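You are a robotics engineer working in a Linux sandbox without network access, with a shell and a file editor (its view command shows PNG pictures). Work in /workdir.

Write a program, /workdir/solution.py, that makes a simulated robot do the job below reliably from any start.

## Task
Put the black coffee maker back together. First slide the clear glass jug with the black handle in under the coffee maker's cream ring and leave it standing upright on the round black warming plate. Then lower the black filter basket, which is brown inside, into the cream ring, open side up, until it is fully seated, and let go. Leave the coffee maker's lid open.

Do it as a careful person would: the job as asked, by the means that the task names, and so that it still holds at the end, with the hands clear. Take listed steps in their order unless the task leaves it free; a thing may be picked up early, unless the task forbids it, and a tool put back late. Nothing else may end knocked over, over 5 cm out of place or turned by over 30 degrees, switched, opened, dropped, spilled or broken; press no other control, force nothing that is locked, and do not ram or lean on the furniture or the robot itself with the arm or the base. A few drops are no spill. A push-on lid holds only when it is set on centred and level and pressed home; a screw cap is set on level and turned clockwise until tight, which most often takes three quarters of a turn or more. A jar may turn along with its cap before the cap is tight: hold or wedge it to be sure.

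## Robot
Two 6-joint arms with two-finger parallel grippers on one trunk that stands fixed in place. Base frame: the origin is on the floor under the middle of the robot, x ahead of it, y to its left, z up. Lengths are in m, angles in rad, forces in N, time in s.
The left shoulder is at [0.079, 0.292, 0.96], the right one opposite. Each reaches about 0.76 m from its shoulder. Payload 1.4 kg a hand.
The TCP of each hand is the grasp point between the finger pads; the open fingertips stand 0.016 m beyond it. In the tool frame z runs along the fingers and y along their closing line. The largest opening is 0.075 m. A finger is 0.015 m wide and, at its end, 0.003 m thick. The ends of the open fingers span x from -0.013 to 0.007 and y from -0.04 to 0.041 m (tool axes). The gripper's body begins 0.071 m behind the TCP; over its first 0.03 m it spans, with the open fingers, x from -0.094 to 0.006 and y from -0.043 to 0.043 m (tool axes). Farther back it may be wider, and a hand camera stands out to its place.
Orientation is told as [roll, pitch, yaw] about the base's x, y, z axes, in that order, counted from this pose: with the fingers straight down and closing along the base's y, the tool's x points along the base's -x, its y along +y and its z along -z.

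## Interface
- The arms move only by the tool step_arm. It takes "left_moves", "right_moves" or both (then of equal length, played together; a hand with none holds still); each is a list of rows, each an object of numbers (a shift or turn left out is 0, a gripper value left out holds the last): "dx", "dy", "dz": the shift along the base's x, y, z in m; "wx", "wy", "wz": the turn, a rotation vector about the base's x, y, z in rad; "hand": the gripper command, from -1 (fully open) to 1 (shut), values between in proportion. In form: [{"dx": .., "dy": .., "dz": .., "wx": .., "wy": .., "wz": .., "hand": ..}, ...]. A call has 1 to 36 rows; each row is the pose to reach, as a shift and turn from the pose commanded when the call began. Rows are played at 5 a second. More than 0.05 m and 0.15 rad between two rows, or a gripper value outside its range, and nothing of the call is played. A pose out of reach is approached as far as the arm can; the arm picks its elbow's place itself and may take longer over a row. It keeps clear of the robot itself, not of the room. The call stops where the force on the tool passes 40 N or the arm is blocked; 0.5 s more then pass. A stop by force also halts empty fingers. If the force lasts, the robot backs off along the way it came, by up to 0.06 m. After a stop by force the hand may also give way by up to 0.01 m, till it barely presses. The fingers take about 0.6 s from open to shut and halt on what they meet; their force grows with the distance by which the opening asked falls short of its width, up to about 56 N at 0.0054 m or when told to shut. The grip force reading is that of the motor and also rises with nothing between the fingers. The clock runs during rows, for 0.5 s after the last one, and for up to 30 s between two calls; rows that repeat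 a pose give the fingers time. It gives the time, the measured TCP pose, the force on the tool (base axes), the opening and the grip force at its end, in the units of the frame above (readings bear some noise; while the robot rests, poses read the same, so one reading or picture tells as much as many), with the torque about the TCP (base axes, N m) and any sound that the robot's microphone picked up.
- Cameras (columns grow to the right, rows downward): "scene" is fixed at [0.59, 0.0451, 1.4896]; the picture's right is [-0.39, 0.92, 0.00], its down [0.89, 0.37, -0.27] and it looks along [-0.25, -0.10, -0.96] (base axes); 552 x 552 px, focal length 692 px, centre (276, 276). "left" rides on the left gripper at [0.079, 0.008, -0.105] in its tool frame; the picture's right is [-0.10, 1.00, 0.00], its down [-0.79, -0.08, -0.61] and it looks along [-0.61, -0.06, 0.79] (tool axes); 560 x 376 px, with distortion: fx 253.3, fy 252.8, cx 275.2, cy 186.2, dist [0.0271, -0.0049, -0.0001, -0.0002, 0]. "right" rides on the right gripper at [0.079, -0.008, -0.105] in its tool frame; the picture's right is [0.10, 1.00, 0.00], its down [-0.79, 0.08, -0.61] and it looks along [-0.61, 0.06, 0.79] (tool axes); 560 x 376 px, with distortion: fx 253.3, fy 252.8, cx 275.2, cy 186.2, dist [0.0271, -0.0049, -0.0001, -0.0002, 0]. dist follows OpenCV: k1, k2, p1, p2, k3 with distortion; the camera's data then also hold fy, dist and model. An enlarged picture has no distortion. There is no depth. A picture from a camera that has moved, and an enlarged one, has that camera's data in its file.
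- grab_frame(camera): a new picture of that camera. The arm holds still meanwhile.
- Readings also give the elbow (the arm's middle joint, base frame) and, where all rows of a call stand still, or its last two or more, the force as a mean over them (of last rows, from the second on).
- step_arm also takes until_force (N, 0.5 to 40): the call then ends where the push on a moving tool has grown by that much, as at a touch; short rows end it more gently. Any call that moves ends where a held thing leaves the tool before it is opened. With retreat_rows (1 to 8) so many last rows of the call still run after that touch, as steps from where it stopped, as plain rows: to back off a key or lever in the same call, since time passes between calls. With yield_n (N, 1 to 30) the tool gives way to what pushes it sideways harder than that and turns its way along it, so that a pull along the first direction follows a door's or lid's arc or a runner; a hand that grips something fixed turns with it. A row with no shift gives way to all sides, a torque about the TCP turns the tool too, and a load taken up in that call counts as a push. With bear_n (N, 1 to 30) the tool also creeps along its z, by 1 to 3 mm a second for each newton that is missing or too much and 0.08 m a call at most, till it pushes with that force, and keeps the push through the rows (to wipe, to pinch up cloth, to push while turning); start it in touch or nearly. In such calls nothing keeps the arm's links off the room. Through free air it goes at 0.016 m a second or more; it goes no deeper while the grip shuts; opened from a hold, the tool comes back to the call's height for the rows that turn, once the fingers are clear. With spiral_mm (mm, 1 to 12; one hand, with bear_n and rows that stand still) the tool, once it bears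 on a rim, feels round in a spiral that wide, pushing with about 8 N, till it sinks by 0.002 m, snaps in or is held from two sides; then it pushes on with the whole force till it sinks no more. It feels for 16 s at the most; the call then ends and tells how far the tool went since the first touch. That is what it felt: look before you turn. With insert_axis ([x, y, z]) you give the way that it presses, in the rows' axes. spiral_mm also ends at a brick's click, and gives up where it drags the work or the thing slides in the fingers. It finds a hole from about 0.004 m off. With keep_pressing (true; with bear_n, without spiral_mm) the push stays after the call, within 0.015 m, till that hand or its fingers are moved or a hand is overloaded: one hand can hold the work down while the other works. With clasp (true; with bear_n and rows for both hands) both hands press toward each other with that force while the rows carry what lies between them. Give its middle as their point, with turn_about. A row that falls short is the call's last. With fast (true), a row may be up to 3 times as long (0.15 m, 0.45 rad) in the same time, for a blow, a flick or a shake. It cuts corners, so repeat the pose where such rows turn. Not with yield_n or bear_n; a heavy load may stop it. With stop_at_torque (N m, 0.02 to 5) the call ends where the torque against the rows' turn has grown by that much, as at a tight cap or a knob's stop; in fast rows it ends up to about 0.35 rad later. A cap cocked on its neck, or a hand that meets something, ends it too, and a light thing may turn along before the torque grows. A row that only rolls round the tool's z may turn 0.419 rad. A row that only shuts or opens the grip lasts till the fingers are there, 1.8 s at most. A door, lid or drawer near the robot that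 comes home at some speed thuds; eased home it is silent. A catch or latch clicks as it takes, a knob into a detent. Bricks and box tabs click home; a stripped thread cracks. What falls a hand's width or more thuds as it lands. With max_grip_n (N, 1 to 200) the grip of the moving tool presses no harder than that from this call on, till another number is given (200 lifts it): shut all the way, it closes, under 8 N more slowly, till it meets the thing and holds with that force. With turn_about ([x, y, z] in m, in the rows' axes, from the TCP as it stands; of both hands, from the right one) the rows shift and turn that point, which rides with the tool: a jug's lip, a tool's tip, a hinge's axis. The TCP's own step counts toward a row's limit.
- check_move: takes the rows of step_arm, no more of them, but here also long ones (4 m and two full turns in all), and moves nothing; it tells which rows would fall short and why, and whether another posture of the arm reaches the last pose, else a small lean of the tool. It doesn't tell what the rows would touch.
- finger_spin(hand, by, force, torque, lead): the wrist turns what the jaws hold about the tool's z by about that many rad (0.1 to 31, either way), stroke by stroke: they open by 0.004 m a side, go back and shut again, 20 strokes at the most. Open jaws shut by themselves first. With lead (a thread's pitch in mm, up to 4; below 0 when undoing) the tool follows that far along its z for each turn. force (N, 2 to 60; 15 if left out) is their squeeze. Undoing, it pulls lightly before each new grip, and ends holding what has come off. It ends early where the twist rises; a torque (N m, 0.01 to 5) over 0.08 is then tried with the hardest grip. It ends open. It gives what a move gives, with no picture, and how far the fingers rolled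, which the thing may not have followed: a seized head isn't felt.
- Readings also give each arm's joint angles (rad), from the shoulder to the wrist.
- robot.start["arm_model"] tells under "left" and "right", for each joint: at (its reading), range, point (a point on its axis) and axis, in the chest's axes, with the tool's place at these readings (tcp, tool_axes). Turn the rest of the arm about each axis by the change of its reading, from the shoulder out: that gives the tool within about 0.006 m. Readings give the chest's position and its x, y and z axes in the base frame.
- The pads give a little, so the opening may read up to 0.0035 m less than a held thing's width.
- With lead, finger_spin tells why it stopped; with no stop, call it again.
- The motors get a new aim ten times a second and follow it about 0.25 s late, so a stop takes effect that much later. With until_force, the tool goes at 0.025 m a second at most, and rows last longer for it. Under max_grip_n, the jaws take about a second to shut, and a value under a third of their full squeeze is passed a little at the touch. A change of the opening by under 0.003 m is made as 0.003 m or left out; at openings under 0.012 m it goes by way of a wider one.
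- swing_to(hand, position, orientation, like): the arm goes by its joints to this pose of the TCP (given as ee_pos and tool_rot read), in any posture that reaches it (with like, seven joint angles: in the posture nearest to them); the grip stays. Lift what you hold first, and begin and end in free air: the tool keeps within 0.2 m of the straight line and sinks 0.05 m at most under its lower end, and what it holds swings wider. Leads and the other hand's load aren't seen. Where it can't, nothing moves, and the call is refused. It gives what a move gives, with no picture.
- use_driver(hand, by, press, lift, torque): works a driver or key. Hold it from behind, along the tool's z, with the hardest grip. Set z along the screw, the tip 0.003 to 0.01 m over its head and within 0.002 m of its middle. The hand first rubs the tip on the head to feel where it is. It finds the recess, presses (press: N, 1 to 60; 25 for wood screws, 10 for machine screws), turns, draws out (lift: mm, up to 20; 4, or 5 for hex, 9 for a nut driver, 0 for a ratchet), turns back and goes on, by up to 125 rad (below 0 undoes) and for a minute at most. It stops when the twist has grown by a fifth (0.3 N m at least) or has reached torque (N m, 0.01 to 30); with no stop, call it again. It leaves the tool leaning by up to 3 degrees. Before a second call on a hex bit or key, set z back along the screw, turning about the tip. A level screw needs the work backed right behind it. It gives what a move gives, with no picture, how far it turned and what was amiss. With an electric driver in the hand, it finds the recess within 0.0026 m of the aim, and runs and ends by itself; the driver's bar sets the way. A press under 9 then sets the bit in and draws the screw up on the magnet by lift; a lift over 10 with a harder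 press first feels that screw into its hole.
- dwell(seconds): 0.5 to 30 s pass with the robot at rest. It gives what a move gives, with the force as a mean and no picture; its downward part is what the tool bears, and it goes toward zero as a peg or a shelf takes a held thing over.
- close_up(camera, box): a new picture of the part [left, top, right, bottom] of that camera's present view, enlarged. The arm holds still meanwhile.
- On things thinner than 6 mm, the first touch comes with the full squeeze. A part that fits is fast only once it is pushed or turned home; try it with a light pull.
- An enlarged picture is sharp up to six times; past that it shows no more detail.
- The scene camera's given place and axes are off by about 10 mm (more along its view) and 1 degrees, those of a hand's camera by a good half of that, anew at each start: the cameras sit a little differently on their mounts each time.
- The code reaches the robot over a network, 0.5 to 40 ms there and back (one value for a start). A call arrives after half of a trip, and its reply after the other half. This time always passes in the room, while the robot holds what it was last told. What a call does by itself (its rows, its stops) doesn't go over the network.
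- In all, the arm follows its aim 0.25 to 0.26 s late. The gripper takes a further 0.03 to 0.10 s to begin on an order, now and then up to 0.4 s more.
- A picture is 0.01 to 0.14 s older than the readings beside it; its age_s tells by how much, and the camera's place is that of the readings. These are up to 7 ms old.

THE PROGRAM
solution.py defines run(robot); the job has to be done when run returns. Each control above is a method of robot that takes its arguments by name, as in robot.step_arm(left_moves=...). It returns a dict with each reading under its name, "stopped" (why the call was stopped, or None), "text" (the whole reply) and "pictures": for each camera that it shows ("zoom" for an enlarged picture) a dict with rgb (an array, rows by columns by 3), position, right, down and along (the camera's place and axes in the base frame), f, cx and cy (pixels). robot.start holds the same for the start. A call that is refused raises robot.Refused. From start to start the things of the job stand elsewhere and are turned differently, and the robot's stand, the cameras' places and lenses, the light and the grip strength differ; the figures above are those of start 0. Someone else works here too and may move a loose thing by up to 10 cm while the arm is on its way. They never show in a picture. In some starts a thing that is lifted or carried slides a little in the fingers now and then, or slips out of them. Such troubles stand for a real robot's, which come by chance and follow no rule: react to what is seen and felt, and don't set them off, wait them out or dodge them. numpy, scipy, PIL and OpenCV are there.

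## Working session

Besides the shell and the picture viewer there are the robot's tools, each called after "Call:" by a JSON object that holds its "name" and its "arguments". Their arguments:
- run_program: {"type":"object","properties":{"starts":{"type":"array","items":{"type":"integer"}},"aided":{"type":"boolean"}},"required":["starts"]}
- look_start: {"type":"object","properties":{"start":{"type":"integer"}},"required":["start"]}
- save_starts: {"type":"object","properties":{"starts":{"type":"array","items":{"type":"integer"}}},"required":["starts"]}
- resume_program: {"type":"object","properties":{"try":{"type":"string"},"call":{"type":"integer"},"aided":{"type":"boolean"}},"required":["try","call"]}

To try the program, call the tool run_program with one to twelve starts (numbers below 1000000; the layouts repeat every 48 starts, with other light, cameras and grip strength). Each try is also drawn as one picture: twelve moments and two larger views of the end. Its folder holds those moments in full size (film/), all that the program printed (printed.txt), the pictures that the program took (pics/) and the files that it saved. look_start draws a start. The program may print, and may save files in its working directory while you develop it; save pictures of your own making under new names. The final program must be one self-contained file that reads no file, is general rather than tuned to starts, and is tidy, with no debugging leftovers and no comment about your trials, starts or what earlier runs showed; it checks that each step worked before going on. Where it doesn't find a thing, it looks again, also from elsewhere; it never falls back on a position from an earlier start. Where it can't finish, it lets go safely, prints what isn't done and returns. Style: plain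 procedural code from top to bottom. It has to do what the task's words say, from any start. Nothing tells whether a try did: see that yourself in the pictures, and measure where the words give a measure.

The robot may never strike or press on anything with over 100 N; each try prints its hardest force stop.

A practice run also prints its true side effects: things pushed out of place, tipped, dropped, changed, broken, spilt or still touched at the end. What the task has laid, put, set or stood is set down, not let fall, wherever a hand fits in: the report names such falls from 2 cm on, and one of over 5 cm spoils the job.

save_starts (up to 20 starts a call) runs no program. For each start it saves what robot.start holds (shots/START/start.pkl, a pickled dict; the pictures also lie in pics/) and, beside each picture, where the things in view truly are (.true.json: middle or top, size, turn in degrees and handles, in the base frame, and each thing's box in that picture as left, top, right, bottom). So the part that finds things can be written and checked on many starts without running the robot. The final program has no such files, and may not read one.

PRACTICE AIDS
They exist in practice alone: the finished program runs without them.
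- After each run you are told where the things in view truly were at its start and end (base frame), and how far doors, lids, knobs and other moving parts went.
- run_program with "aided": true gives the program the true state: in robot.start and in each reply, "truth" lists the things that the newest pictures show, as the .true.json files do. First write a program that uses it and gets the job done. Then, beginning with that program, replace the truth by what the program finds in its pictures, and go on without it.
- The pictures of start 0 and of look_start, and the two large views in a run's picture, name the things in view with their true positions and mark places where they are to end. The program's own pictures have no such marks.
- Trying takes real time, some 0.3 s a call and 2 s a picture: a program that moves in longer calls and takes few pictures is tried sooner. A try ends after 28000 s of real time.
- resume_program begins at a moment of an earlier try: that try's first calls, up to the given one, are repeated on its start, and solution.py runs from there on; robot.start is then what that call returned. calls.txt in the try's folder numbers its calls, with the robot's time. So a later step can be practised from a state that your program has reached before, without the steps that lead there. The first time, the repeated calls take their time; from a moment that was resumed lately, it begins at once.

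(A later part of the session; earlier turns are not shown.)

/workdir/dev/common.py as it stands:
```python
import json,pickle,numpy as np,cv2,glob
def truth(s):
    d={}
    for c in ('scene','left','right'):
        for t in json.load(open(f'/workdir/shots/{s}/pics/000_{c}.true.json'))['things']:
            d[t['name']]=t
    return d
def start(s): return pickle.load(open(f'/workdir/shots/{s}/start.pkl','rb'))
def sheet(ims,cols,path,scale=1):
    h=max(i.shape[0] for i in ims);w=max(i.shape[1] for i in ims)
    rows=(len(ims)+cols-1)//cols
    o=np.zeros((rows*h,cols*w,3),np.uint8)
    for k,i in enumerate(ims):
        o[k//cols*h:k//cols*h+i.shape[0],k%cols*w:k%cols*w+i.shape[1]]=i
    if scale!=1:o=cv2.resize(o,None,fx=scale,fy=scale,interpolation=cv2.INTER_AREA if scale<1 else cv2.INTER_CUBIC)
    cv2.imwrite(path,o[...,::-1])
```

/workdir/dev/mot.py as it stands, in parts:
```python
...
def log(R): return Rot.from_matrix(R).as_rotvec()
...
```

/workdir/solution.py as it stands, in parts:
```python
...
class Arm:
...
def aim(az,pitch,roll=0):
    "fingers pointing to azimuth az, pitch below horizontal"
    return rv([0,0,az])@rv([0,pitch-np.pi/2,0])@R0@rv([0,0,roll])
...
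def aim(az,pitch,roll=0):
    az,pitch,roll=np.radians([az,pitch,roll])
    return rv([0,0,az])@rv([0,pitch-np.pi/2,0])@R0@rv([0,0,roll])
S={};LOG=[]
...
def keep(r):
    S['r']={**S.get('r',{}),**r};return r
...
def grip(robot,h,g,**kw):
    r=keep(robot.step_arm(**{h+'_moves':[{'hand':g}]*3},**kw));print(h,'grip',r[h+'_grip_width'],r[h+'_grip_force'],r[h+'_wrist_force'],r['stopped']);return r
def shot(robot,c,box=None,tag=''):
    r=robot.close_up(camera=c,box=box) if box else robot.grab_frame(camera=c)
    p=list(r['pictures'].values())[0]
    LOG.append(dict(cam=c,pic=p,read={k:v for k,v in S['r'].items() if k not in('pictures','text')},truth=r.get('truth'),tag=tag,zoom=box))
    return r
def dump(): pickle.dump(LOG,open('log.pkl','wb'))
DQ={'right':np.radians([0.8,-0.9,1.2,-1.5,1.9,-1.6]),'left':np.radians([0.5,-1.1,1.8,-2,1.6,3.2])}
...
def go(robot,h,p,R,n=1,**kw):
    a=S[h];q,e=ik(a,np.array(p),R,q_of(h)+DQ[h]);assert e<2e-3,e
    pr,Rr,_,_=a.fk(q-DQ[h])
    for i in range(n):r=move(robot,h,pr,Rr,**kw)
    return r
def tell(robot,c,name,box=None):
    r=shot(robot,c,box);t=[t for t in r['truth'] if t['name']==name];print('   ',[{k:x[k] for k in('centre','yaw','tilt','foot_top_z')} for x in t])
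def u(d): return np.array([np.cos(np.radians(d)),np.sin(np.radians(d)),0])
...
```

View /workdir/start0/pics/000_scene.png

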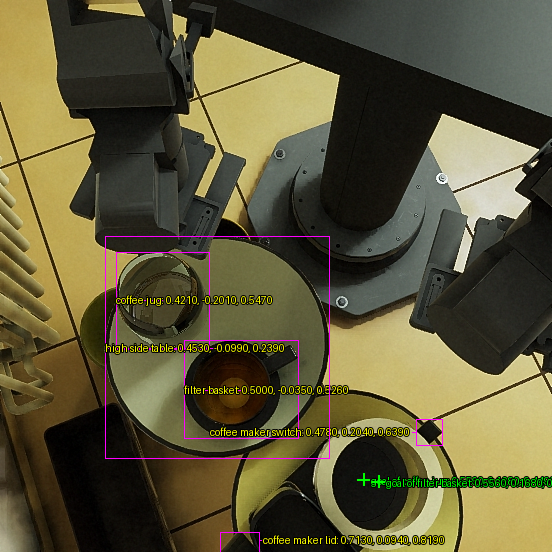

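```bash
cd /workdir; sed -n '1,200p' solution.py | sed -n '/^DQ/,/^def run/p'; grep -n "def go" -B12 -A25 solution.py | head -80; cat runs/007_start0/printed.txt; python -c "
import pickle
D,X=pickle.load(open('dev/dims3.pkl','rb'));print({k:round(float(v),4) for k,v in D.items()});print(X)
st=pickle.load(open('shots/0/start.pkl','rb'));print(st['arm_model'])"
```

```text
DQ={'right':np.radians([0.8,-0.9,1.2,-1.5,1.9,-1.6]),'left':np.radians([0.5,-1.1,1.8,-2,1.6,3.2])}
def q_of(h): return np.array(S['r'][h+'_joint angles'])[J]
def go(robot,h,p,R,n=1,**kw):
    a=S[h];q,e=ik(a,np.array(p),R,q_of(h)+DQ[h]);assert e<2e-3,e
    pr,Rr,_,_=a.fk(q-DQ[h])
    for i in range(n):r=move(robot,h,pr,Rr,**kw)
    return r
def tell(robot,c,name,box=None):
    r=shot(robot,c,box);t=[t for t in r['truth'] if t['name']==name];print('   ',[{k:x[k] for k in('centre','yaw','tilt','foot_top_z')} for x in t])
def u(d): return np.array([np.cos(np.radians(d)),np.sin(np.radians(d)),0])
def run(robot):
62-    print(h,'move err',np.round(p1-p,4),np.round(np.degrees(log(R1@R.T)),1),'F',r[h+'_wrist_force'],'T',r[h+'_torque'],'w',r[h+'_grip_width'],r[h+'_grip_force'],r['stopped'],list(r.get('pictures',{})))
63-    return r
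64-def grip(robot,h,g,**kw):
65-    r=keep(robot.step_arm(**{h+'_moves':[{'hand':g}]*3},**kw));print(h,'grip',r[h+'_grip_width'],r[h+'_grip_force'],r[h+'_wrist_force'],r['stopped']);return r
66-def shot(robot,c,box=None,tag=''):
67-    r=robot.close_up(camera=c,box=box) if box else robot.grab_frame(camera=c)
68-    p=list(r['pictures'].values())[0]
69-    LOG.append(dict(cam=c,pic=p,read={k:v for k,v in S['r'].items() if k not in('pictures','text')},truth=r.get('truth'),tag=tag,zoom=box))
70-    return r
71-def dump(): pickle.dump(LOG,open('log.pkl','wb'))
72-DQ={'right':np.radians([0.8,-0.9,1.2,-1.5,1.9,-1.6]),'left':np.radians([0.5,-1.1,1.8,-2,1.6,3.2])}
73-def q_of(h): return np.array(S['r'][h+'_joint angles'])[J]
74:def go(robot,h,p,R,n=1,**kw):
75-    a=S[h];q,e=ik(a,np.array(p),R,q_of(h)+DQ[h]);assert e<2e-3,e
76-    pr,Rr,_,_=a.fk(q-DQ[h])
77-    for i in range(n):r=move(robot,h,pr,Rr,**kw)
78-    return r
79-def tell(robot,c,name,box=None):
80-    r=shot(robot,c,box);t=[t for t in r['truth'] if t['name']==name];print('   ',[{k:x[k] for k in('centre','yaw','tilt','foot_top_z')} for x in t])
81-def u(d): return np.array([np.cos(np.radians(d)),np.sin(np.radians(d)),0])
82-def run(robot):
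83-    keep(robot.start)
84-    for h in DQ:S[h]=Arm(robot.start,h)
85-    Z=np.array([0,0,1.])
86-    c=np.array([0.4376,-0.1844,0.48])
87-    go(robot,'left',(0.33,0.06,0.72),aim(-55,60))
88-    # rim grasp, closing along y
89-    p=c+0.052*u(-90)+0.122*Z
90-    go(robot,'right',p+0.07*Z,aim(0,90),grip=-0.3)
91-    go(robot,'right',p,aim(0,90),n=2,step=.02)
92-    tell(robot,'left','coffee jug')
93-    grip(robot,'right',1);tell(robot,'left','coffee jug')
94-    go(robot,'right',p+0.025*Z,aim(0,90),step=.01);tell(robot,'left','coffee jug');shot(robot,'right')
95-    print(robot.dwell(seconds=4)['text']);tell(robot,'left','coffee jug')
96-    go(robot,'right',p-.005*Z,aim(0,90),step=.005,until_force=4);tell(robot,'left','coffee jug')
97-    grip(robot,'right',0);tell(robot,'left','coffee jug')
98-    go(robot,'right',p+0.07*Z,aim(0,90))
99-    r=shot(robot,'left');t=[t for t in r['truth'] if t['name']=='coffee jug'][0];y=t['yaw'];c=np.r_[t['centre'][:2],.48]-.0235*u(y)
left move err [0.0023 0.0013 0.0039] [ 0.  -0.4  0.7] F [1.4, 0.8, 2.7] T [0.1, 0.09, 0.08] w 0.075 0.1 None []
right move err [0.001  0.0012 0.004 ] [-0.2 -0.2 -0.2] F [-0.8, 0.6, 1.6] T [-0.06, 0.06, -0.06] w 0.049 0.1 None []
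right move err [-0.0008  0.0004 -0.0005] [-0.3 -0.  -0.1] F [-3.6, -0.4, 2.5] T [-0.1, 0.02, -0.07] w 0.049 0.0 None []
right move err [ 0.0017 -0.0003  0.    ] [ 0.3 -0.2  0.3] F [-3.1, -0.1, 2.1] T [-0.07, -0.06, -0.06] w 0.049 0.1 None []
    [{'centre': [0.421, -0.201, 0.547], 'yaw': -135.0, 'tilt': 0, 'foot_top_z': [0.48, 0.615]}]
right grip 0.007 55.8 [0.7, 0.2, 1.4] None
    [{'centre': [0.434, -0.19, 0.553], 'yaw': -148.0, 'tilt': 14, 'foot_top_z': [0.464, 0.643]}]
right move err [-0.0127 -0.0031 -0.0134] [-0.3  2.2  0.1] F [2.0, 0.5, -5.9] T [-0.07, 0.03, -0.03] w 0.007 56.0 None []
    [{'centre': [0.415, -0.193, 0.566], 'yaw': -148.0, 'tilt': 13, 'foot_top_z': [0.479, 0.653]}]
t: 14.4
left_ee_pos: [0.3338, 0.0606, 0.7201]
left_tool_rot: [0.004, -0.51, -1.004]
left_wrist_force: [0.3, 1.3, 1.7]
left_mean force: [-0.58, 0.8, 1.91]
left_torque: [0.0, 0.03, 0.04]
left_grip_width: 0.075
left_grip_force: 0.0
left_joint angles: [0.682, 0.613, 0.0, 2.29, -0.251, 1.419, -0.283]
left_elbow: [0.193, 0.1921, 1.1759]
right_ee_pos: [0.4228, -0.2382, 0.6125]
right_tool_rot: [0.023, 0.063, -0.04]
right_wrist_force: [3.9, 0.1, -6.2]
right_mean force: [2.81, 0.34, -6.04]
right_torque: [-0.12, 0.03, 0.0]
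right_grip_width: 0.007
right_grip_force: 56.2
right_joint angles: [0.133, 1.232, 0.0, 1.482, 0.485, 1.538, 0.173]
right_elbow: [0.327, -0.264, 1.048]
chest position: [-0.0002, 0.0001, 0.9601]
chest axes: [[1.0, 0.0, 0.0], [0.0, 1.0, 0.0], [0.0, 0.0, 1.0]]
    [{'centre': [0.416, -0.193, 0.567], 'yaw': -148.0, 'tilt': 12, 'foot_top_z': [0.48, 0.653]}]
right move err [-0.0106 -0.0046  0.0156] [-0.9  1.6  0.1] F [-0.5, -0.3, -1.1] T [-0.11, 0.01, 0.01] w 0.007 56.0 stopped in row 2 (right hand): the force on the tool changed by as much as was asked; the commanded pose now lies on the row's line, as far along as the tool got []
    [{'centre': [0.418, -0.195, 0.565], 'yaw': -148.0, 'tilt': 12, 'foot_top_z': [0.479, 0.651]}]
right grip 0.0372 0.1 [2.5, 0.7, -0.6] None
    [{'centre': [0.415, -0.192, 0.547], 'yaw': -147.0, 'tilt': 0, 'foot_top_z': [0.48, 0.615]}]
right move err [-0.0015 -0.0009 -0.0035] [-0.2  0.4  0.3] F [2.5, -0.3, -1.9] T [-0.03, -0.02, -0.01] w 0.0372 0.0 None []
right move err [-0.0033  0.0005  0.0016] [ 0.1  0.9 -0.4] F [1.6, 0.8, -2.3] T [-0.03, 0.04, -0.03] w 0.0372 0.1 None []
Traceback (most recent call last):
  File "solution.py", line 102, in run
    go(robot,'right',p+.05*u(y)+.02*Z,aim(y+180,35));shot(robot,'right')
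    ~~^^^^^^^^^^^^^^^^^^^^^^^^^^^^^^^^^^^^^^^^^^^^^^
  File "solution.py", line 75, in go
    a=S[h];q,e=ik(a,np.array(p),R,q_of(h)+DQ[h]);assert e<2e-3,e
                                                        ^^^^^^
AssertionError: 0.09786345486113927
{'tl': 0.0965, 'lidx': 0.0021, 'lidt': 0.0082, 'lidl': 0.2217, 'lid0': 0.0018, 'ro': 0.0735, 'ri': 0.0555, 'rt': 0.2093, 'rb': 0.1601, 'pr': 0.055, 'br': 0.0734, 'bz': -0.0016, 'cx0': -0.1498, 'cx1': -0.0737, 'cy': 0.0721, 'cr': 0.0291, 'cz': 0.2536, 'lx1': -0.0724, 'ly': 0.0705, 'lz': 0.0743, 'sw': 0.0088, 'st': 0.004, 'sl': 0.0247, 'lidw': 0.0697, 'tr': 0.1651, 'ti': 0.1596, 'tt': 0.0122, 'lr': 0.1701, 'li': 0.1647, 'lt': 0.0121, 'fr': 0.0652, 'f0': 0.0545, 'f1': 0.0606, 'kr': 0.0508, 'ki': 0.0495, 'kf': 0.0209, 'kc': 0.0592, 'tw': 0.0095, 't0': 0.0719, 't1': 0.0788, 'jr': 0.0587, 'jt': 0.0494, 'jz': 0.0879, 'b0': 0.0981, 'b1': 0.113, 'br0': 0.0578, 'br1': 0.0543, 'hr': 0.007, 'hx': 0.0981, 'hz': 0.1083, 'hb': 0.0305, 'hc': 0.0139, 'hs': 0.001}
{'table': array([-0.00074223,  0.00039606,  0.        ]), 'low': array([0.02257554, 0.00739743, 0.        ]), 'jug': array([-7.18548847e-04,  6.86712625e-05,  0.00000000e+00]), 'basket': array([ 4.19209378e-04, -4.42425455e-05,  0.00000000e+00])}
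{'left': {'at': [0.38432, 0.40335, 0.0, 1.59802, 1.13813, 1.57499, 0.3831], 'range': [[-2.58309, 3.01942], [-1.53589, 2.05949], [0.0, 0.0], [0.03491, 3.05433], [-1.53589, 1.53589], [0.03491, 3.10669], [-2.05949, 2.05949]], 'point': [[0.06, 0.3, -0.0409], [0.0785, 0.2925, 0.0], [0.0785, 0.2925, 0.0], [0.1746, 0.2536, 0.2428], [0.4042, 0.1608, 0.1951], [0.441, 0.1459, 0.1212], [0.4045, 0.1609, 0.0858]], 'axis': [[0.0, 0.0, -1.0], [0.3749, 0.9271, 0.0], [0.0, 0.0, 0.0], [0.3749, 0.9271, 0.0], [0.3749, 0.9271, 0.0], [0.9271, -0.3749, 0.0021], [-0.0036, -0.0031, 1.0]], 'slides': [False, False, False, False, False, False, False], 'tcp': [0.361, 0.1613, -0.0453], 'tool_axes': [[-1.0, 0.0012, -0.0036], [0.0012, 1.0, 0.0032], [0.0036, 0.0031, -1.0]]}, 'right': {'at': [0.42028, 0.50283, 0.0, 1.64445, 0.98786, 1.56382, 0.41975], 'range': [[-2.58309, 3.01942], [-1.53589, 2.05949], [0.0, 0.0], [0.03491, 3.05433], [-1.53589, 1.53589], [0.03491, 3.10669], [-2.05949, 2.05949]], 'point': [[0.06, -0.3, -0.0409], [0.0782, -0.2918, 0.0], [0.0782, -0.2918, 0.0], [0.1944, -0.2399, 0.2313], [0.4118, -0.1428, 0.1481], [0.4483, -0.1265, 0.0744], [0.4123, -0.1423, 0.0388]], 'axis': [[0.0, 0.0, 1.0], [-0.4079, 0.913, 0.0], [0.0, 0.0, 0.0], [-0.4079, 0.913, 0.0], [-0.4079, 0.913, 0.0], [-0.913, -0.4079, -0.0065], [0.0031, 0.0091, -1.0]], 'slides': [False, False, False, False, False, False, False], 'tcp': [0.3688, -0.1411, -0.0923], 'tool_axes': [[-1.0, -0.0004, -0.0031], [-0.0004, 1.0, 0.0091], [0.0031, 0.0091, -1.0]]}}
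```

```bash
cd /workdir; python - <<'E'
s=open('solution.py').read()
head=s[:s.index('def run(robot):')]
open('dev/testhead.py','w').write(head)
run='''
def run(robot):
  try:
    keep(robot.start)
    for h in DQ:S[h]=Arm(robot.start,h)
    Z=np.array([0,0,1.])
    c=np.array([0.4376,-0.1844,0.48]);y=-135
    go(robot,'left',(0.33,0.06,0.72),aim(-55,60))
    R=aim(y+180,32);p=c+.090*u(y)+.085*Z
    go(robot,'right',p+.10*Z,aim(y+180,55),grip=-.3)
    go(robot,'right',p+.05*Z,aim(y+180,40));shot(robot,'right')
    go(robot,'right',p,R,n=2,step=.02);shot(robot,'right');tell(robot,'left','coffee jug')
    grip(robot,'right',1);tell(robot,'left','coffee jug')
    go(robot,'right',p+0.04*Z+[.01,.01,0],R,step=.01);tell(robot,'left','coffee jug');shot(robot,'right')
    print(robot.dwell(seconds=8)['text']);tell(robot,'left','coffee jug')
    go(robot,'right',p+0.05*Z+[.03,.02,0],R);tell(robot,'left','coffee jug')
    go(robot,'right',p+0.04*Z+[.01,.01,0],R);tell(robot,'left','coffee jug')
    go(robot,'right',p,R,step=.005);tell(robot,'left','coffee jug')
    grip(robot,'right',-.3);tell(robot,'left','coffee jug')
    go(robot,'right',p+.05*Z,aim(y+180,40))
    go(robot,'right',p+.13*Z,aim(y+180,65))
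    b=np.array([0.5,-0.035,.48])-.016*u(143)
    go(robot,'left',(0.33,0.2,0.76),aim(-50,70))
    p=b+.05*u(-70)+.082*Z
    go(robot,'right',p+.13*Z,aim(20,65))
    go(robot,'right',p+.05*Z,aim(20,65));shot(robot,'right')
    go(robot,'right',p,aim(20,65),n=2,step=.02);tell(robot,'left','filter basket')
    grip(robot,'right',1);tell(robot,'left','filter basket')
    go(robot,'right',p+.03*Z,aim(20,65),step=.01);tell(robot,'left','filter basket');shot(robot,'right')
    go(robot,'right',p,aim(20,65),step=.005);tell(robot,'left','filter basket')
    grip(robot,'right',0);tell(robot,'left','filter basket')
    go(robot,'right',p+.1*Z,aim(20,65))
  finally:
    dump()
'''
open('solution.py','w').write(head+run)
E
```

```text
(no output)
```

Call:
{"name": "run_program", "arguments": {"starts": [0], "aided": true}}

```text
start 0: the program ran to its end; ended at 43 s after 42 calls; force stops 0; side effects: none; picture: runs/008_start0/film.png
truly, at the start (base frame, m): coffee jug middle [0.421, -0.201, 0.547], turned -135.0 degrees; warming plate top [0.556, 0.168, 0.449], turned -115.0 degrees; filter basket middle [0.5, -0.035, 0.526], turned 143.0 degrees; basket holder top [0.556, 0.168, 0.603], turned -115.0 degrees; coffee maker switch middle [0.478, 0.204, 0.639], turned to 0.0 degrees (shut 0.0, open 50.0); radiator valve middle [0.584, -0.357, 0.668], turned to 0.0 degrees (shut 0.0, open 250.0); coffee maker lid middle [0.713, 0.094, 0.819], turned to 100.0 degrees (shut 0.0, open 100.0); high side table middle [0.453, -0.099, 0.239], turned -135.0 degrees
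truly, at the end (base frame, m): coffee jug middle [0.42, -0.199, 0.547], turned -134.0 degrees; warming plate top [0.556, 0.168, 0.449], turned -115.0 degrees; filter basket middle [0.506, -0.035, 0.526], turned 138.0 degrees; basket holder top [0.556, 0.168, 0.603], turned -115.0 degrees; coffee maker switch middle [0.478, 0.204, 0.639], turned to 0.0 degrees (shut 0.0, open 50.0); high side table middle [0.453, -0.099, 0.239], turned -135.0 degrees; radiator valve middle [0.584, -0.357, 0.668], turned to 0.0 degrees (shut 0.0, open 250.0); coffee maker middle [0.592, 0.151, 0.561], turned -115.0 degrees; coffee maker lid middle [0.713, 0.094, 0.819], turned to 100.0 degrees (shut 0.0, open 100.0); low side table middle [0.594, 0.17, 0.209], turned -135.0 degrees; coffee maker cord middle [0.89, -0.024, 0.397]
truly, parts that move: coffee maker switch turns from 0 (shut) to 50 (open) degrees: 0 at the start, 0 to 0 on the way, 0 at the end; radiator valve turns from 0 (shut) to 250 (open) degrees: 0 at the start, 0 to 0 on the way, 0 at the end; coffee maker lid turns from 0 (shut) to 100 (open) degrees: 100 at the start, 100 to 100 on the way, 100 at the end
.4 -0.2] F [-1.0, -0.3, -5.9] T [-0.15, 0.07, 0.11] w 0.0144 56.0 None []
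    [{'centre': [0.447, -0.182, 0.592], 'yaw': -135.0, 'tilt': 2, 'foot_top_z': [0.522, 0.662]}]
right move err [0.006  0.0006 0.0049] [ 0.3 -0.1 -0.5] F [1.3, -0.2, -0.9] T [-0.15, 0.25, -0.06] w 0.0144 55.8 None []
    [{'centre': [0.436, -0.19, 0.591], 'yaw': -135.0, 'tilt': 1, 'foot_top_z': [0.522, 0.659]}]
right move err [0.0005 0.0008 0.0023] [ 0.2 -0.2  0.1] F [0.7, 0.1, 1.5] T [-0.11, 0.26, -0.03] w 0.0144 56.1 None []
    [{'centre': [0.42, -0.199, 0.548], 'yaw': -134.0, 'tilt': 0, 'foot_top_z': [0.48, 0.616]}]
right grip 0.0484 0.0 [0.1, 0.8, 0.1] None
    [{'centre': [0.42, -0.199, 0.547], 'yaw': -134.0, 'tilt': 0, 'foot_top_z': [0.48, 0.615]}]
right move err [0.0018 0.0007 0.0018] [ 0.8 -1.4  0.5] F [-1.5, 0.3, -6.7] T [0.06, -0.1, -0.01] w 0.0484 0.1 None []
right move err [-0.0023 -0.0005 -0.0019] [-0.1  0.5  0.5] F [-2.1, -1.0, -1.6] T [-0.01, -0.04, -0.01] w 0.0484 0.0 None []
left move err [-0.0011 -0.0008 -0.0053] [ 0.1 -0.1 -0.4] F [1.9, -1.4, -2.5] T [0.01, -0.07, 0.07] w 0.075 0.1 None []
right move err [0.0053 0.0012 0.0089] [ 0.1 -0.8  0.1] F [-4.6, -1.9, 2.2] T [0.07, -0.02, 0.07] w 0.0484 0.1 None []
right move err [-0.0007 -0.001   0.0008] [-0.4  0.4  0.1] F [-5.9, -2.5, 2.4] T [-0.06, 0.06, -0.01] w 0.0484 0.0 None []
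right move err [ 0.0008  0.0003 -0.0015] [-0.1 -0.  -0.1] F [-3.3, -1.7, 3.4] T [0.04, 0.03, 0.05] w 0.0484 0.1 None []
right move err [ 0.0015  0.0004 -0.0014] [-0.  -0.2 -0.2] F [0.0, -0.7, 1.1] T [-0.01, 0.06, 0.01] w 0.0484 0.0 None []
    [{'centre': [0.5, -0.035, 0.526], 'yaw': 142.0, 'tilt': 0, 'foot_top_z': [0.48, 0.572]}]
right grip 0.005 55.8 [-0.4, 0.6, 1.6] None
    [{'centre': [0.504, -0.035, 0.526], 'yaw': 138.0, 'tilt': 0, 'foot_top_z': [0.48, 0.573]}]
right move err [-0.0077 -0.0038 -0.0112] [-0.6  1.2  0. ] F [4.6, 2.3, -3.5] T [-0.03, -0.04, 0.04] w 0.005 55.9 None []
    [{'centre': [0.494, -0.041, 0.546], 'yaw': 138.0, 'tilt': 2, 'foot_top_z': [0.496, 0.596]}]
right move err [0.0039 0.0022 0.0109] [ 0.2 -0.5  0. ] F [-4.2, -1.8, 2.9] T [-0.03, 0.02, 0.01] w 0.005 55.8 None []
    [{'centre': [0.506, -0.035, 0.539], 'yaw': 138.0, 'tilt': 0, 'foot_top_z': [0.492, 0.586]}]
right grip 0.0372 0.1 [0.0, 0.1, 0.8] None
    [{'centre': [0.506, -0.035, 0.526], 'yaw': 138.0, 'tilt': 0, 'foot_top_z': [0.48, 0.572]}]
right move err [-0.0004 -0.001  -0.0079] [-0.1  0.1 -0.1] F [3.6, 1.1, -2.4] T [0.03, -0.03, 0.03] w 0.0372 0.0 None []
```

```bash
cd /workdir; head -12 runs/008_start0/printed.txt; grep -n "centre" runs/008_start0/printed.txt | head -8; cd dev; python - <<'E'
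from common import *
L=pickle.load(open('../runs/008_start0/log.pkl','rb'))
R=[l['pic']['rgb'] for l in L if l['cam']=='right']
sheet([(255*(r/255.)**.7).astype(np.uint8) for r in R],3,'../view/a.png')
E
```

```text
left move err [0.0023 0.0002 0.0045] [-0.2 -0.1  0.4] F [1.1, 0.8, 1.7] T [0.08, 0.04, 0.05] w 0.075 0.1 None []
right move err [0.0017 0.0009 0.0037] [-0.3 -0.2 -0.2] F [1.1, 1.0, 2.6] T [-0.04, 0.09, -0.07] w 0.049 0.1 None []
right move err [-0.0007  0.0003 -0.0022] [-0.4  0.1  0.4] F [0.6, -1.2, 4.2] T [-0.09, 0.05, 0.0] w 0.049 0.0 None []
right move err [ 0.0009 -0.0018 -0.0002] [ 0.2 -0.1  0.2] F [1.3, 0.1, 2.3] T [-0.03, -0.02, 0.0] w 0.049 0.1 None []
right move err [ 0.0012 -0.      0.0006] [ 0.5 -0.3 -0.1] F [1.3, -1.7, 1.3] T [0.0, 0.02, 0.08] w 0.049 0.0 None []
    [{'centre': [0.421, -0.201, 0.547], 'yaw': -135.0, 'tilt': 0, 'foot_top_z': [0.48, 0.615]}]
right grip 0.0144 56.4 [0.9, 0.4, 0.2] None
    [{'centre': [0.422, -0.201, 0.548], 'yaw': -135.0, 'tilt': 0, 'foot_top_z': [0.48, 0.615]}]
right move err [-0.0182 -0.0024 -0.0151] [-0.8  4.3 -0.9] F [-2.3, -0.9, -8.1] T [-0.1, 0.05, 0.09] w 0.0144 56.3 None []
    [{'centre': [0.411, -0.195, 0.566], 'yaw': -135.0, 'tilt': 5, 'foot_top_z': [0.49, 0.642]}]
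t: 20.1
left_ee_pos: [0.334, 0.0597, 0.7209]
6:    [{'centre': [0.421, -0.201, 0.547], 'yaw': -135.0, 'tilt': 0, 'foot_top_z': [0.48, 0.615]}]
8:    [{'centre': [0.422, -0.201, 0.548], 'yaw': -135.0, 'tilt': 0, 'foot_top_z': [0.48, 0.615]}]
10:    [{'centre': [0.411, -0.195, 0.566], 'yaw': -135.0, 'tilt': 5, 'foot_top_z': [0.49, 0.642]}]
32:    [{'centre': [0.411, -0.195, 0.566], 'yaw': -135.0, 'tilt': 5, 'foot_top_z': [0.49, 0.642]}]
34:    [{'centre': [0.447, -0.182, 0.592], 'yaw': -135.0, 'tilt': 2, 'foot_top_z': [0.522, 0.662]}]
36:    [{'centre': [0.436, -0.19, 0.591], 'yaw': -135.0, 'tilt': 1, 'foot_top_z': [0.522, 0.659]}]
38:    [{'centre': [0.42, -0.199, 0.548], 'yaw': -134.0, 'tilt': 0, 'foot_top_z': [0.48, 0.616]}]
40:    [{'centre': [0.42, -0.199, 0.547], 'yaw': -134.0, 'tilt': 0, 'foot_top_z': [0.48, 0.615]}]
```

View /workdir/view/a.png

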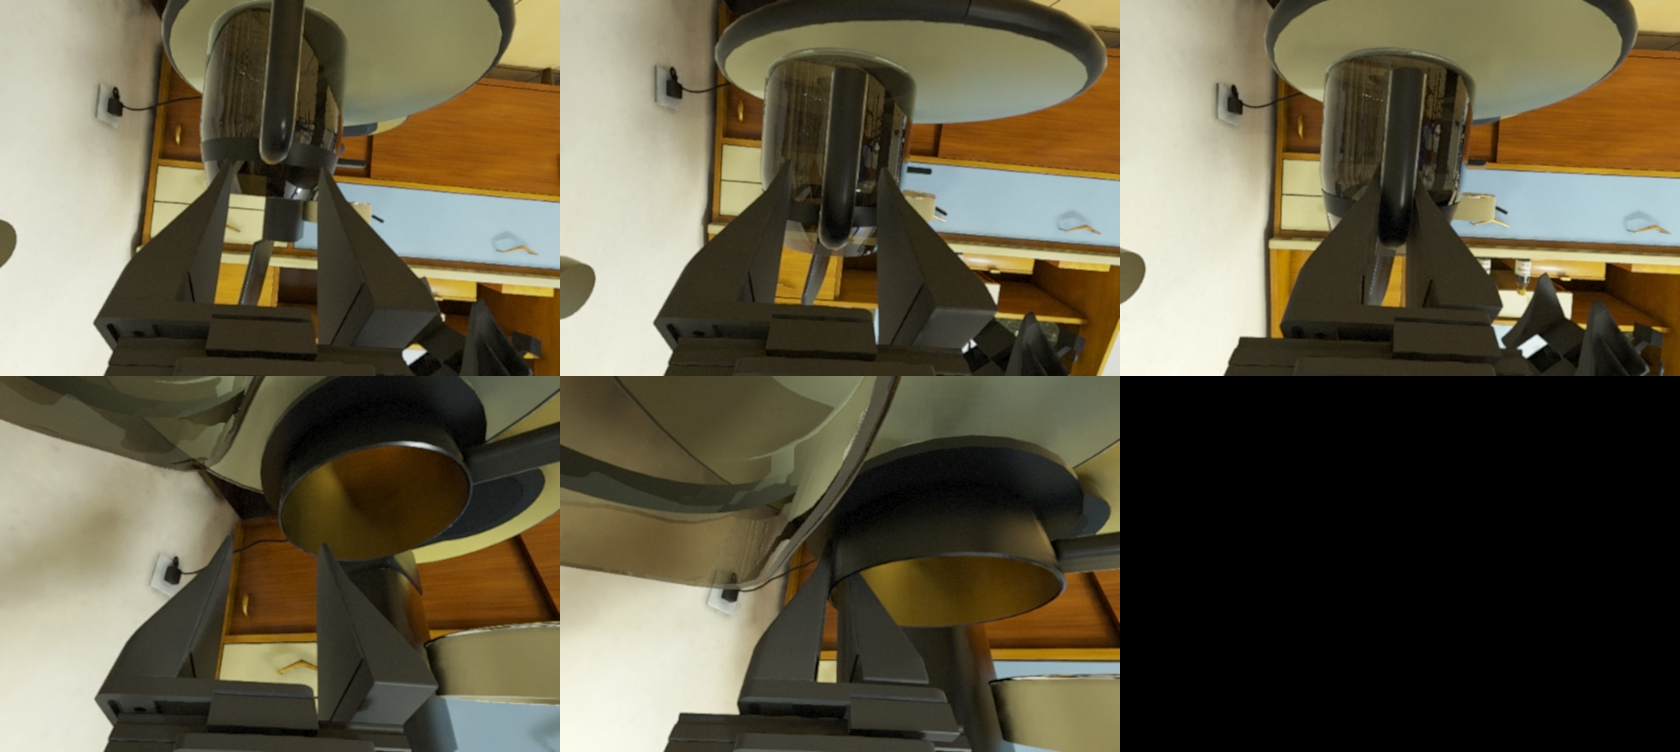

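```bash
mkdir -p /workdir/src; cd /workdir/src; cat > p1_frames.py <<'E'
"""Put the coffee maker back together: the jug onto the warming plate, then the basket into the ring.

Shape models of the things are fitted to the edges in the hand cameras' pictures. One Kalman filter
keeps the things' poses together with the errors of the joint readings and the cameras' mounts.
Grasps and ways are chosen for reach and clearance, and each step is checked in a new picture.
"""
from types import SimpleNamespace

import cv2
import numpy as np
from scipy.spatial.transform import Rotation

HANDS = ("left", "right")
OTHER = {"left": "right", "right": "left"}
X, Y, Z = np.eye(3)
DEG = np.pi / 180


# ---------------------------------------------------------------- frames (all take stacks as well)

def unit(v):
    return v / (np.linalg.norm(v, axis=-1, keepdims=True) + 1e-12)


def turn(axis, angle=1.0):
    """Rotation matrix for the rotation vector axis * angle."""
    v = np.asarray(axis, float) * np.asarray(angle, float)[..., None]
    a = np.linalg.norm(v, axis=-1)[..., None, None]
    k = np.cross(np.eye(3), unit(v)[..., None, :])
    return np.eye(3) + np.sin(a) * k + (1 - np.cos(a)) * k @ k


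def rotvec(R):
    return Rotation.from_matrix(R).as_rotvec()


def frame(p=(0, 0, 0), R=np.eye(3)):
    p = np.asarray(p, float)
    T = np.zeros(np.broadcast_shapes(p.shape[:-1], R.shape[:-2]) + (4, 4))
    T[..., :3, :3], T[..., :3, 3], T[..., 3, 3] = R, p, 1
    return T


def inv(T):
    R = T[..., :3, :3].swapaxes(-1, -2)
    return frame(-(R @ T[..., :3, 3:])[..., 0], R)


def put(T, points):
    return points @ T[..., :3, :3].swapaxes(-1, -2) + T[..., None, :3, 3]


def raised(T, height):
    return frame(np.multiply.outer(height, Z)) @ T


def upright(p, yaw):
    return frame(p, turn(Z, yaw))


def yaw_of(T):
    return np.arctan2(T[..., 1, 0], T[..., 0, 0])


def tilt_of(T):
    return np.arccos(np.clip(T[..., 2, 2], -1, 1))


def heading(yaw):
    return np.stack([np.cos(yaw), np.sin(yaw), 0 * yaw], -1)


def wrap(angle):
    return (angle + np.pi) % (2 * np.pi) - np.pi


def pointing(yaw, pitch):
    """Tool axes for fingers that point towards yaw and down by pitch, closing level."""
    return turn(Z, yaw) @ turn(Y, np.asarray(pitch) + np.pi / 2)


def grid(*axes):
    return [a.ravel() for a in np.meshgrid(*axes, indexing="ij")]


# ---------------------------------------------------------------- arm kinematics

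JOINTS = [0, 1, 3, 4, 5, 6]


def arm_model(start, hand):
    told = start["arm_model"][hand]
    chest = frame(start["chest position"], np.array(start["chest axes"]).T)
    point = put(chest, np.array(told["point"])[JOINTS])
    axis = unit(np.array(told["axis"])[JOINTS] @ chest[:3, :3].T)
    tool = chest @ frame(told["tcp"], Rotation.from_matrix(np.array(told["tool_axes"]).T).as_matrix())
    across = np.cross(axis[5], np.cross(axis[4], axis[5]))
    wrist = point[4] + axis[4] * ((point[5] - point[4]) @ across) / (axis[4] @ across)
    return SimpleNamespace(at=np.array(told["at"])[JOINTS], range=np.array(told["range"])[JOINTS],
                           point=point, axis=axis, tool=tool, wrist=wrist)


def links(arm, q):
    """How each link has moved from the model's posture, from the shoulder out."""
    moved = [np.eye(4)]
    for i in range(6):
        R = turn(arm.axis[i], q[..., i] - arm.at[i])
        moved.append(moved[-1] @ frame(arm.point[i] - R @ arm.point[i], R))
    return moved[1:]


def tool_pose(arm, q):
    return links(arm, q)[-1] @ arm.tool


def angle_about(axis, a, b):
    return np.arctan2(np.cross(a, b) @ axis, (a * b).sum(-1) - (a @ axis) * (b @ axis))


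def joints_for(arm, T):
    """Joint angles for a tool pose, elbow up. Out of reach, the elbow comes out straight."""
    base, shoulder, elbow, cuff = arm.point[:4]
    swivel, bend, _, _, wag, roll = arm.axis
    motion = T @ inv(arm.tool)
    wrist = put(motion, arm.wrist[None])[..., 0, :]
    first = angle_about(swivel, arm.wrist - base, wrist - base)
    back = turn(swivel, -first)
    wrist = base + (back @ (wrist - base)[..., None])[..., 0]
    R = back @ motion[..., :3, :3]
    side = bend @ np.cross(wag, roll)
    fifth = (np.arcsin(np.clip((R @ roll) @ bend, -1, 1)) - np.arcsin(roll @ bend)) * np.sign(side)
    pitch = angle_about(bend, turn(wag, fifth) @ roll, R @ roll)
    sixth = angle_about(roll, wag, ((turn(bend, pitch) @ turn(wag, fifth)).swapaxes(-1, -2) @ R) @ wag)
    span = wrist - turn(bend, pitch) @ (arm.wrist - cuff) - shoulder
    upper, fore = elbow - shoulder, cuff - elbow
    cosine = ((span ** 2).sum(-1) - upper @ upper - fore @ fore) / (2 * np.sqrt((upper @ upper) * (fore @ fore)))
    bent = angle_about(bend, upper, fore)
    third = np.arccos(np.clip(cosine, -1, 1)) * np.sign(bent) - bent
    second = angle_about(bend, upper + turn(bend, third) @ fore, span)
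    q = arm.at + np.stack([first, second, third, pitch - second - third, fifth, sixth], -1)
    middle = arm.range.mean(1)
    return middle + wrap(q - middle)
E
cd /workdir; cat > /tmp/t.py <<'E'
import sys;sys.path[:0]=['/workdir/src','/workdir/dev']
from p1_frames import *
from common import start
import kin
print(abs(pointing(.3,.5)-kin.aim(.3,.5)).max())
rng=np.random.default_rng(0)
for s in (0,5,9,17,30):
  st=start(s)
  for h in HANDS:
    a=arm_model(st,h);q=rng.uniform([-1,-.5,.4,-1.5,.2,-2],[1.3,1.6,2.6,1.5,2.9,2],(2000,6))
    T=tool_pose(a,q);w=put(T@inv(a.tool),a.wrist[None])[:,0];k=((w-a.point[0])[:,0]>.05)
    q2=joints_for(a,T);e=abs(q2-q)[k].max(1);T2=tool_pose(a,q2)
    print(s,h,np.percentile(e,[50,95,100]).round(4),abs(T2-T)[k][:,:3,3].max().round(4),a.at.round(2),put(inv(a.tool),a.wrist[None]).round(4))
print(st['chest axes'])
E
python /tmp/t.py
```

```text
1.4290790772975015e-12
0 left [0.0003 0.0012 0.0042] 0.0001 [0.38 0.4  1.6  1.14 1.57 0.38] [[-0.0439 -0.     -0.1663]]
0 right [0.0001 0.0002 0.0007] 0.0 [0.42 0.5  1.64 0.99 1.56 0.42] [[-0.0439 -0.     -0.1663]]
5 left [0.0001 0.0004 0.0018] 0.0001 [0.34 0.34 1.7  1.1  1.58 0.34] [[-0.0439 -0.     -0.1664]]
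5 right [0.0001 0.0005 0.0025] 0.0001 [0.39 0.43 1.65 1.06 1.56 0.39] [[-0.044  -0.     -0.1663]]
9 left [0.0001 0.0002 0.0008] 0.0 [0.33 0.33 1.75 1.06 1.58 0.33] [[-0.044   0.     -0.1663]]
9 right [0.     0.0002 0.0013] 0.0 [0.35 0.51 1.54 1.08 1.56 0.34] [[-4.400e-02  1.000e-04 -1.663e-01]]
17 left [0.0001 0.0005 0.0018] 0.0001 [0.36 0.44 1.81 0.88 1.58 0.36] [[-0.0439  0.     -0.1663]]
17 right [0.0001 0.0003 0.0011] 0.0 [0.29 0.6  1.43 1.1  1.56 0.29] [[-0.044  -0.     -0.1663]]
30 left [0.0001 0.0002 0.0008] 0.0 [0.36 0.38 1.71 1.06 1.58 0.36] [[-0.044   0.     -0.1663]]
30 right [0.0002 0.0006 0.0026] 0.0001 [-0.52  0.58  1.68  0.88  1.58 -0.52] [[-0.0439 -0.     -0.1664]]
[[1.0, 0.0, 0.0], [0.0, 1.0, 0.0], [0.0, 0.0, 1.0]]
```

```bash
cd /workdir; cat src/p1_frames.py > solution.py; cat >> solution.py <<'E'

import pickle
def run(robot):
    st=robot.start;A={h:arm_model(st,h) for h in HANDS};rng=np.random.default_rng(1)
    cmd={h:A[h].tool.copy() for h in HANDS};out=[];fr=[]
    def rows(h,Ts):
        return [dict(zip(('dx','dy','dz','wx','wy','wz'),map(float,np.r_[T[:3,3]-cmd[h][:3,3],rotvec(T[:3,:3]@cmd[h][:3,:3].T)]))) for T in Ts]
    def go(h,q,n=None):
        q0=joints_for(A[h],cmd[h]);n=n or int(np.ceil(abs(q-q0).sum()/.08))+1;n=min(n,35)
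        Ts=tool_pose(A[h],np.r_[np.linspace(q0,q,n+1)[1:],[q]])
        r=robot.step_arm(**{h+'_moves':rows(h,Ts)});cmd[h]=Ts[-1];fr.append((h,q,np.array(r[h+'_joint angles'])[JOINTS],r['stopped'],r[h+'_wrist_force']))
    for h in HANDS:
        o=OTHER[h]
        go(o,np.array([-.5,.3,1.8,1.,1.57,0]));go(h,np.array([.3,.4,1.7,1.,1.57,0]))
        N=40000;T=frame(rng.uniform([.2,-.45,.5],[.5,.45,.9],(N,3)),pointing(rng.uniform(-80,80,N)*DEG,rng.uniform(20,90,N)*DEG))
        q=joints_for(A[h],T);ok=(q>A[h].range[:,0]+.03).all(1)&(q<A[h].range[:,1]-.03).all(1)&(q[:,2]>.5)
        W=put(T@inv(A[h].tool),A[h].wrist[None])[:,0];ok&=(W[:,0]<.27)&(W[:,1]*(1 if h=='left' else -1)>-.15)
        for i in np.nonzero(ok)[0][:330]:
            q0=joints_for(A[h],cmd[h]);Ts=tool_pose(A[h],np.linspace(q0,q[i],5)[1:])
            try:t=robot.check_move(**{h+'_moves':rows(h,Ts)})['text']
            except robot.Refused as e:t='REF '+str(e)
            out.append((h,q[i],t))
        b=np.array([.3,.55,1.6,.6,1.57,.3])
        for k in range(40):
            go(h,b+rng.normal(0,1,6)*rng.choice([.01,.03,.1]))
    pickle.dump((out,fr,A),open('probe.pkl','wb'))
E
```

```text
(no output)
```

Call:
{"name": "run_program", "arguments": {"starts": [0], "aided": true}}

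```text
start 0: the program ran to its end; ended at 178 s after 744 calls; force stops 0; side effects: none; picture: runs/009_start0/film.png
truly, at the start (base frame, m): coffee jug middle [0.421, -0.201, 0.547], turned -135.0 degrees; warming plate top [0.556, 0.168, 0.449], turned -115.0 degrees; filter basket middle [0.5, -0.035, 0.526], turned 143.0 degrees; basket holder top [0.556, 0.168, 0.603], turned -115.0 degrees; coffee maker switch middle [0.478, 0.204, 0.639], turned to 0.0 degrees (shut 0.0, open 50.0); radiator valve middle [0.584, -0.357, 0.668], turned to 0.0 degrees (shut 0.0, open 250.0); coffee maker lid middle [0.713, 0.094, 0.819], turned to 100.0 degrees (shut 0.0, open 100.0); high side table middle [0.453, -0.099, 0.239], turned -135.0 degrees
truly, at the end (base frame, m): coffee jug middle [0.421, -0.201, 0.547], turned -135.0 degrees; warming plate top [0.556, 0.168, 0.449], turned -115.0 degrees; filter basket middle [0.5, -0.035, 0.526], turned 143.0 degrees; basket holder top [0.556, 0.168, 0.603], turned -115.0 degrees; radiator valve middle [0.584, -0.357, 0.668], turned to 0.0 degrees (shut 0.0, open 250.0); seasoning bottle middle [0.675, 0.59, 0.925], turned -45.0 degrees; coffee maker switch middle [0.478, 0.204, 0.639], turned to 0.0 degrees (shut 0.0, open 50.0); coffee maker lid middle [0.713, 0.094, 0.819], turned to 100.0 degrees (shut 0.0, open 100.0)
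truly, parts that move: coffee maker switch turns from 0 (shut) to 50 (open) degrees: 0 at the start, 0 to 0 on the way, 0 at the end; radiator valve turns from 0 (shut) to 250 (open) degrees: 0 at the start, 0 to 0 on the way, 0 at the end; coffee maker lid turns from 0 (shut) to 100 (open) degrees: 100 at the start, 100 to 100 on the way, 100 at the end
```

```bash
cd /workdir; cat > /tmp/t.py <<'E'
import sys;sys.path[:0]=['/workdir/src','/workdir/dev']
from p1_frames import *
import pickle,collections,re
out,fr,A=pickle.load(open('/workdir/runs/009_start0/probe.pkl','rb'))
print(collections.Counter(re.sub(r'[\d.]+','#',t)[-150:] for _,_,t in out).most_common(8))
import matplotlib;matplotlib.use('Agg');import matplotlib.pyplot as plt
fig,ax=plt.subplots(2,4,figsize=(18,9));ax=ax.ravel()
for h,q,t in out:
    a=A[h];L=links(a,q);bad='row 4' in t;c='r' if bad else 'orange' if 'short' in t else 'g';k=1 if h=='left' else -1
    cuff=put(L[3],a.point[3][None])[0];W=put(L[5],a.wrist[None])[0]
    ax[0].plot(cuff[0],cuff[2],'.',c=c);ax[1].plot(cuff[0],k*cuff[1],'.',c=c);ax[2].plot(W[0],k*W[1],'.',c=c);ax[3].plot(q[2],q[3],'.',c=c);ax[4].plot(q[3],k*(q[4]-1.57),'.',c=c);ax[5].plot(q[0],q[1],'.',c=c);ax[6].plot(q[1],q[2],'.',c=c)
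for a,t in zip(ax,['cuff xz','cuff xy','W xy','q2 q3','q3 q4','q0 q1','q1 q2']):a.set_title(t)
plt.tight_layout();plt.savefig('/workdir/view/a.png',dpi=80)
for h in HANDS:
    F=[f for f in fr if f[0]==h][-40:];C=np.array([f[1] for f in F]);M=np.array([f[2] for f in F]);d=np.diff(C,axis=0);lag=(C-M)[1:]
    for j in range(6):
        p=d[:,j]>.04;n=d[:,j]<-.04
        print(h,j,lag[p,j].mean().round(4),lag[p,j].std().round(4),lag[n,j].mean().round(4),lag[n,j].std().round(4))
E
python /tmp/t.py
```

```text
[('every row is in reach', 382), ('s body; short by # m and # rad; no clear posture reaches the last pose from here; it does with the tool turned by [-#, #, -#] rad about the base axes)', 114), ("'s body; short by # m and # rad; no clear posture reaches the last pose from here; it does with the tool turned by [-#, #, #] rad about the base axes)", 68), ("hand would fall short: row #, # (row #: the arm would meet the robot's body; short by # m and # rad; no clear posture reaches the last pose from here)", 24), ("t's body; short by # m and # rad; no clear posture reaches the last pose from here; it does with the tool turned by [#, #, #] rad about the base axes)", 23), ("'s body; short by # m and # rad; no clear posture reaches the last pose from here; it does with the tool turned by [#, #, -#] rad about the base axes)", 12), ("ht hand would fall short: row # (row #: the arm would meet the robot's body; short by # m and # rad; no clear posture reaches the last pose from here)", 11), ("ft hand would fall short: row # (row #: the arm would meet the robot's body; short by # m and # rad; no clear posture reaches the last pose from here)", 9)]Traceback (most recent call last):
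  File "/tmp/t.py", line 6, in <module>
    import matplotlib;matplotlib.use('Agg');import matplotlib.pyplot as plt
    ^^^^^^^^^^^^^^^^^
ModuleNotFoundError: No module named 'matplotlib'
```

View /workdir/view/a.png

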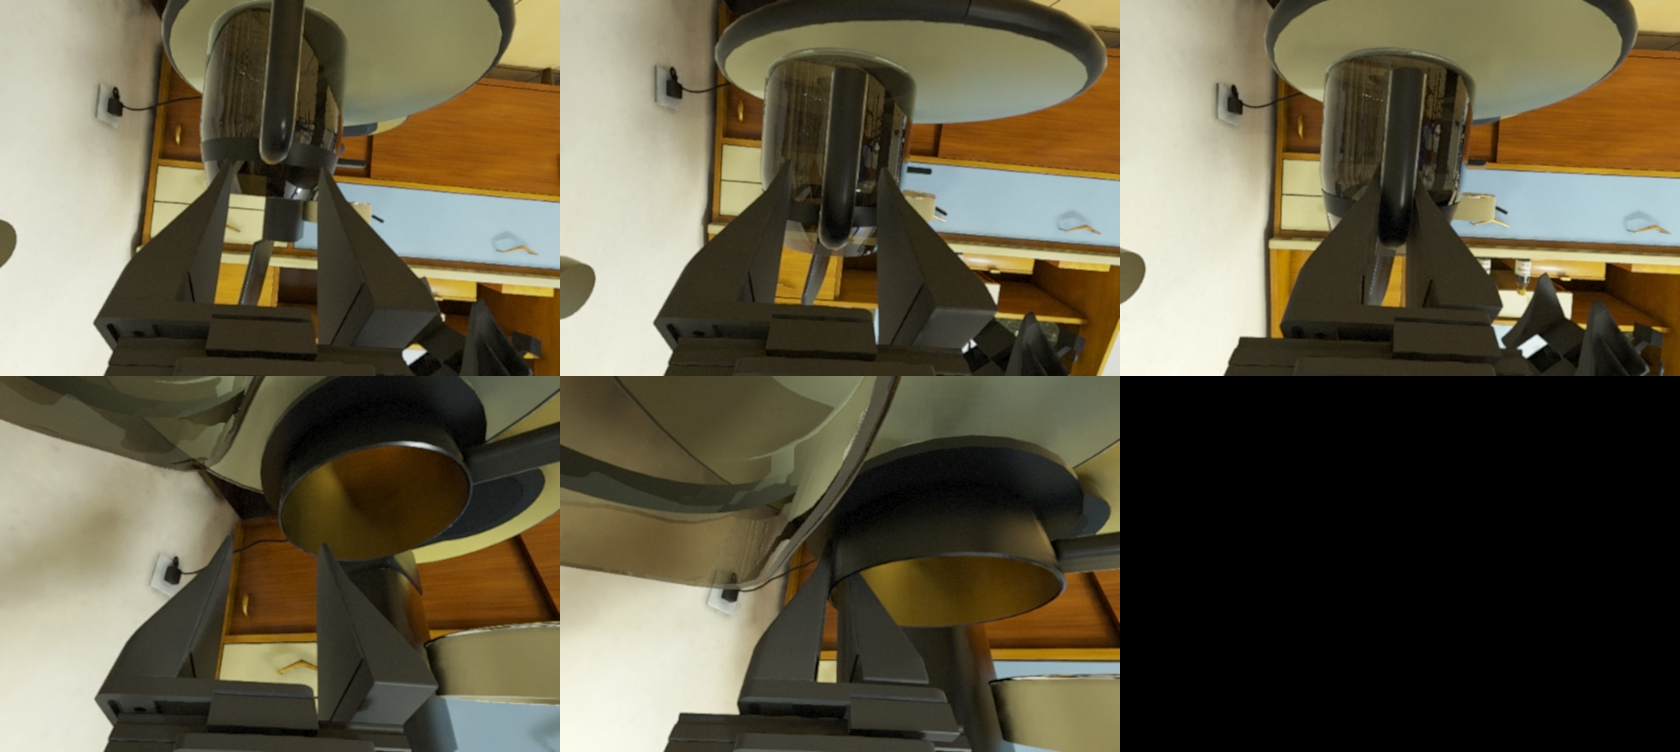

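```bash
cd /workdir; cat >> dev/common.py <<'E'
def scatter(P,col,title,W=400):
    P=np.array(P);lo,hi=P.min(0),P.max(0);im=np.full((W,W,3),255,np.uint8)
    for p,c in zip(P,col):
        u=(p-lo)/(hi-lo+1e-9)*(W-50)+25;cv2.circle(im,(int(u[0]),W-int(u[1])),2,c,-1)
    cv2.putText(im,f'{title} x {lo[0]:.2f}..{hi[0]:.2f} y {lo[1]:.2f}..{hi[1]:.2f}',(3,14),0,.45,(0,0,0));return im
E
cat > /tmp/t.py <<'E'
import sys;sys.path[:0]=['/workdir/src','/workdir/dev']
from p1_frames import *
from common import *
out,fr,A=pickle.load(open('/workdir/runs/009_start0/probe.pkl','rb'))
P=[];col=[]
for h,q,t in out:
    a=A[h];L=links(a,q);bad='4' in t.split('(')[0];col.append((255,0,0) if bad else (0,0,255) if 'short' in t else (0,160,0));k=1 if h=='left' else -1
    cuff=put(L[3],a.point[3][None])[0];W=put(L[5],a.wrist[None])[0]
    P.append([(cuff[0],cuff[2]),(cuff[0],k*cuff[1]),(W[0],k*W[1]),(W[0],W[2]),(q[2],q[3]),(q[3],k*(q[4]-1.57)),(q[0],q[1]),(q[1],q[2])])
P=np.array(P)
sheet([scatter(P[:,i],col,t) for i,t in enumerate(['cuff xz','cuff xy','W xy','Wxz','q2 q3','q3 q4','q0 q1','q1 q2'])],4,'/workdir/view/a.png')
for h in HANDS:
    F=[f for f in fr if f[0]==h][-40:];C=np.array([f[1] for f in F]);M=np.array([f[2] for f in F]);d=np.diff(C,axis=0);lag=(C-M)[1:]
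    for j in range(6):
        p=d[:,j]>.04;n=d[:,j]<-.04
        print(h,j,lag[p,j].mean().round(4),lag[p,j].std().round(4),lag[n,j].mean().round(4),lag[n,j].std().round(4))
E
python /tmp/t.py
```

```text
left 0 0.0038 0.0012 -0.0038 0.0015
left 1 0.0104 0.0018 -0.0129 0.0033
left 2 0.0057 0.0044 -0.0101 0.0029
left 3 0.0077 0.0036 -0.0081 0.0036
left 4 0.0066 0.0017 -0.0062 0.0021
left 5 0.0061 0.0016 -0.0044 0.0015
right 0 0.0033 0.0016 -0.0037 0.0016
right 1 0.011 0.0019 -0.0143 0.003
right 2 0.0043 0.0037 -0.0081 0.0043
right 3 0.0069 0.0041 -0.0053 0.0051
right 4 0.005 0.0016 -0.0049 0.0021
right 5 0.0059 0.0013 -0.0041 0.003
```

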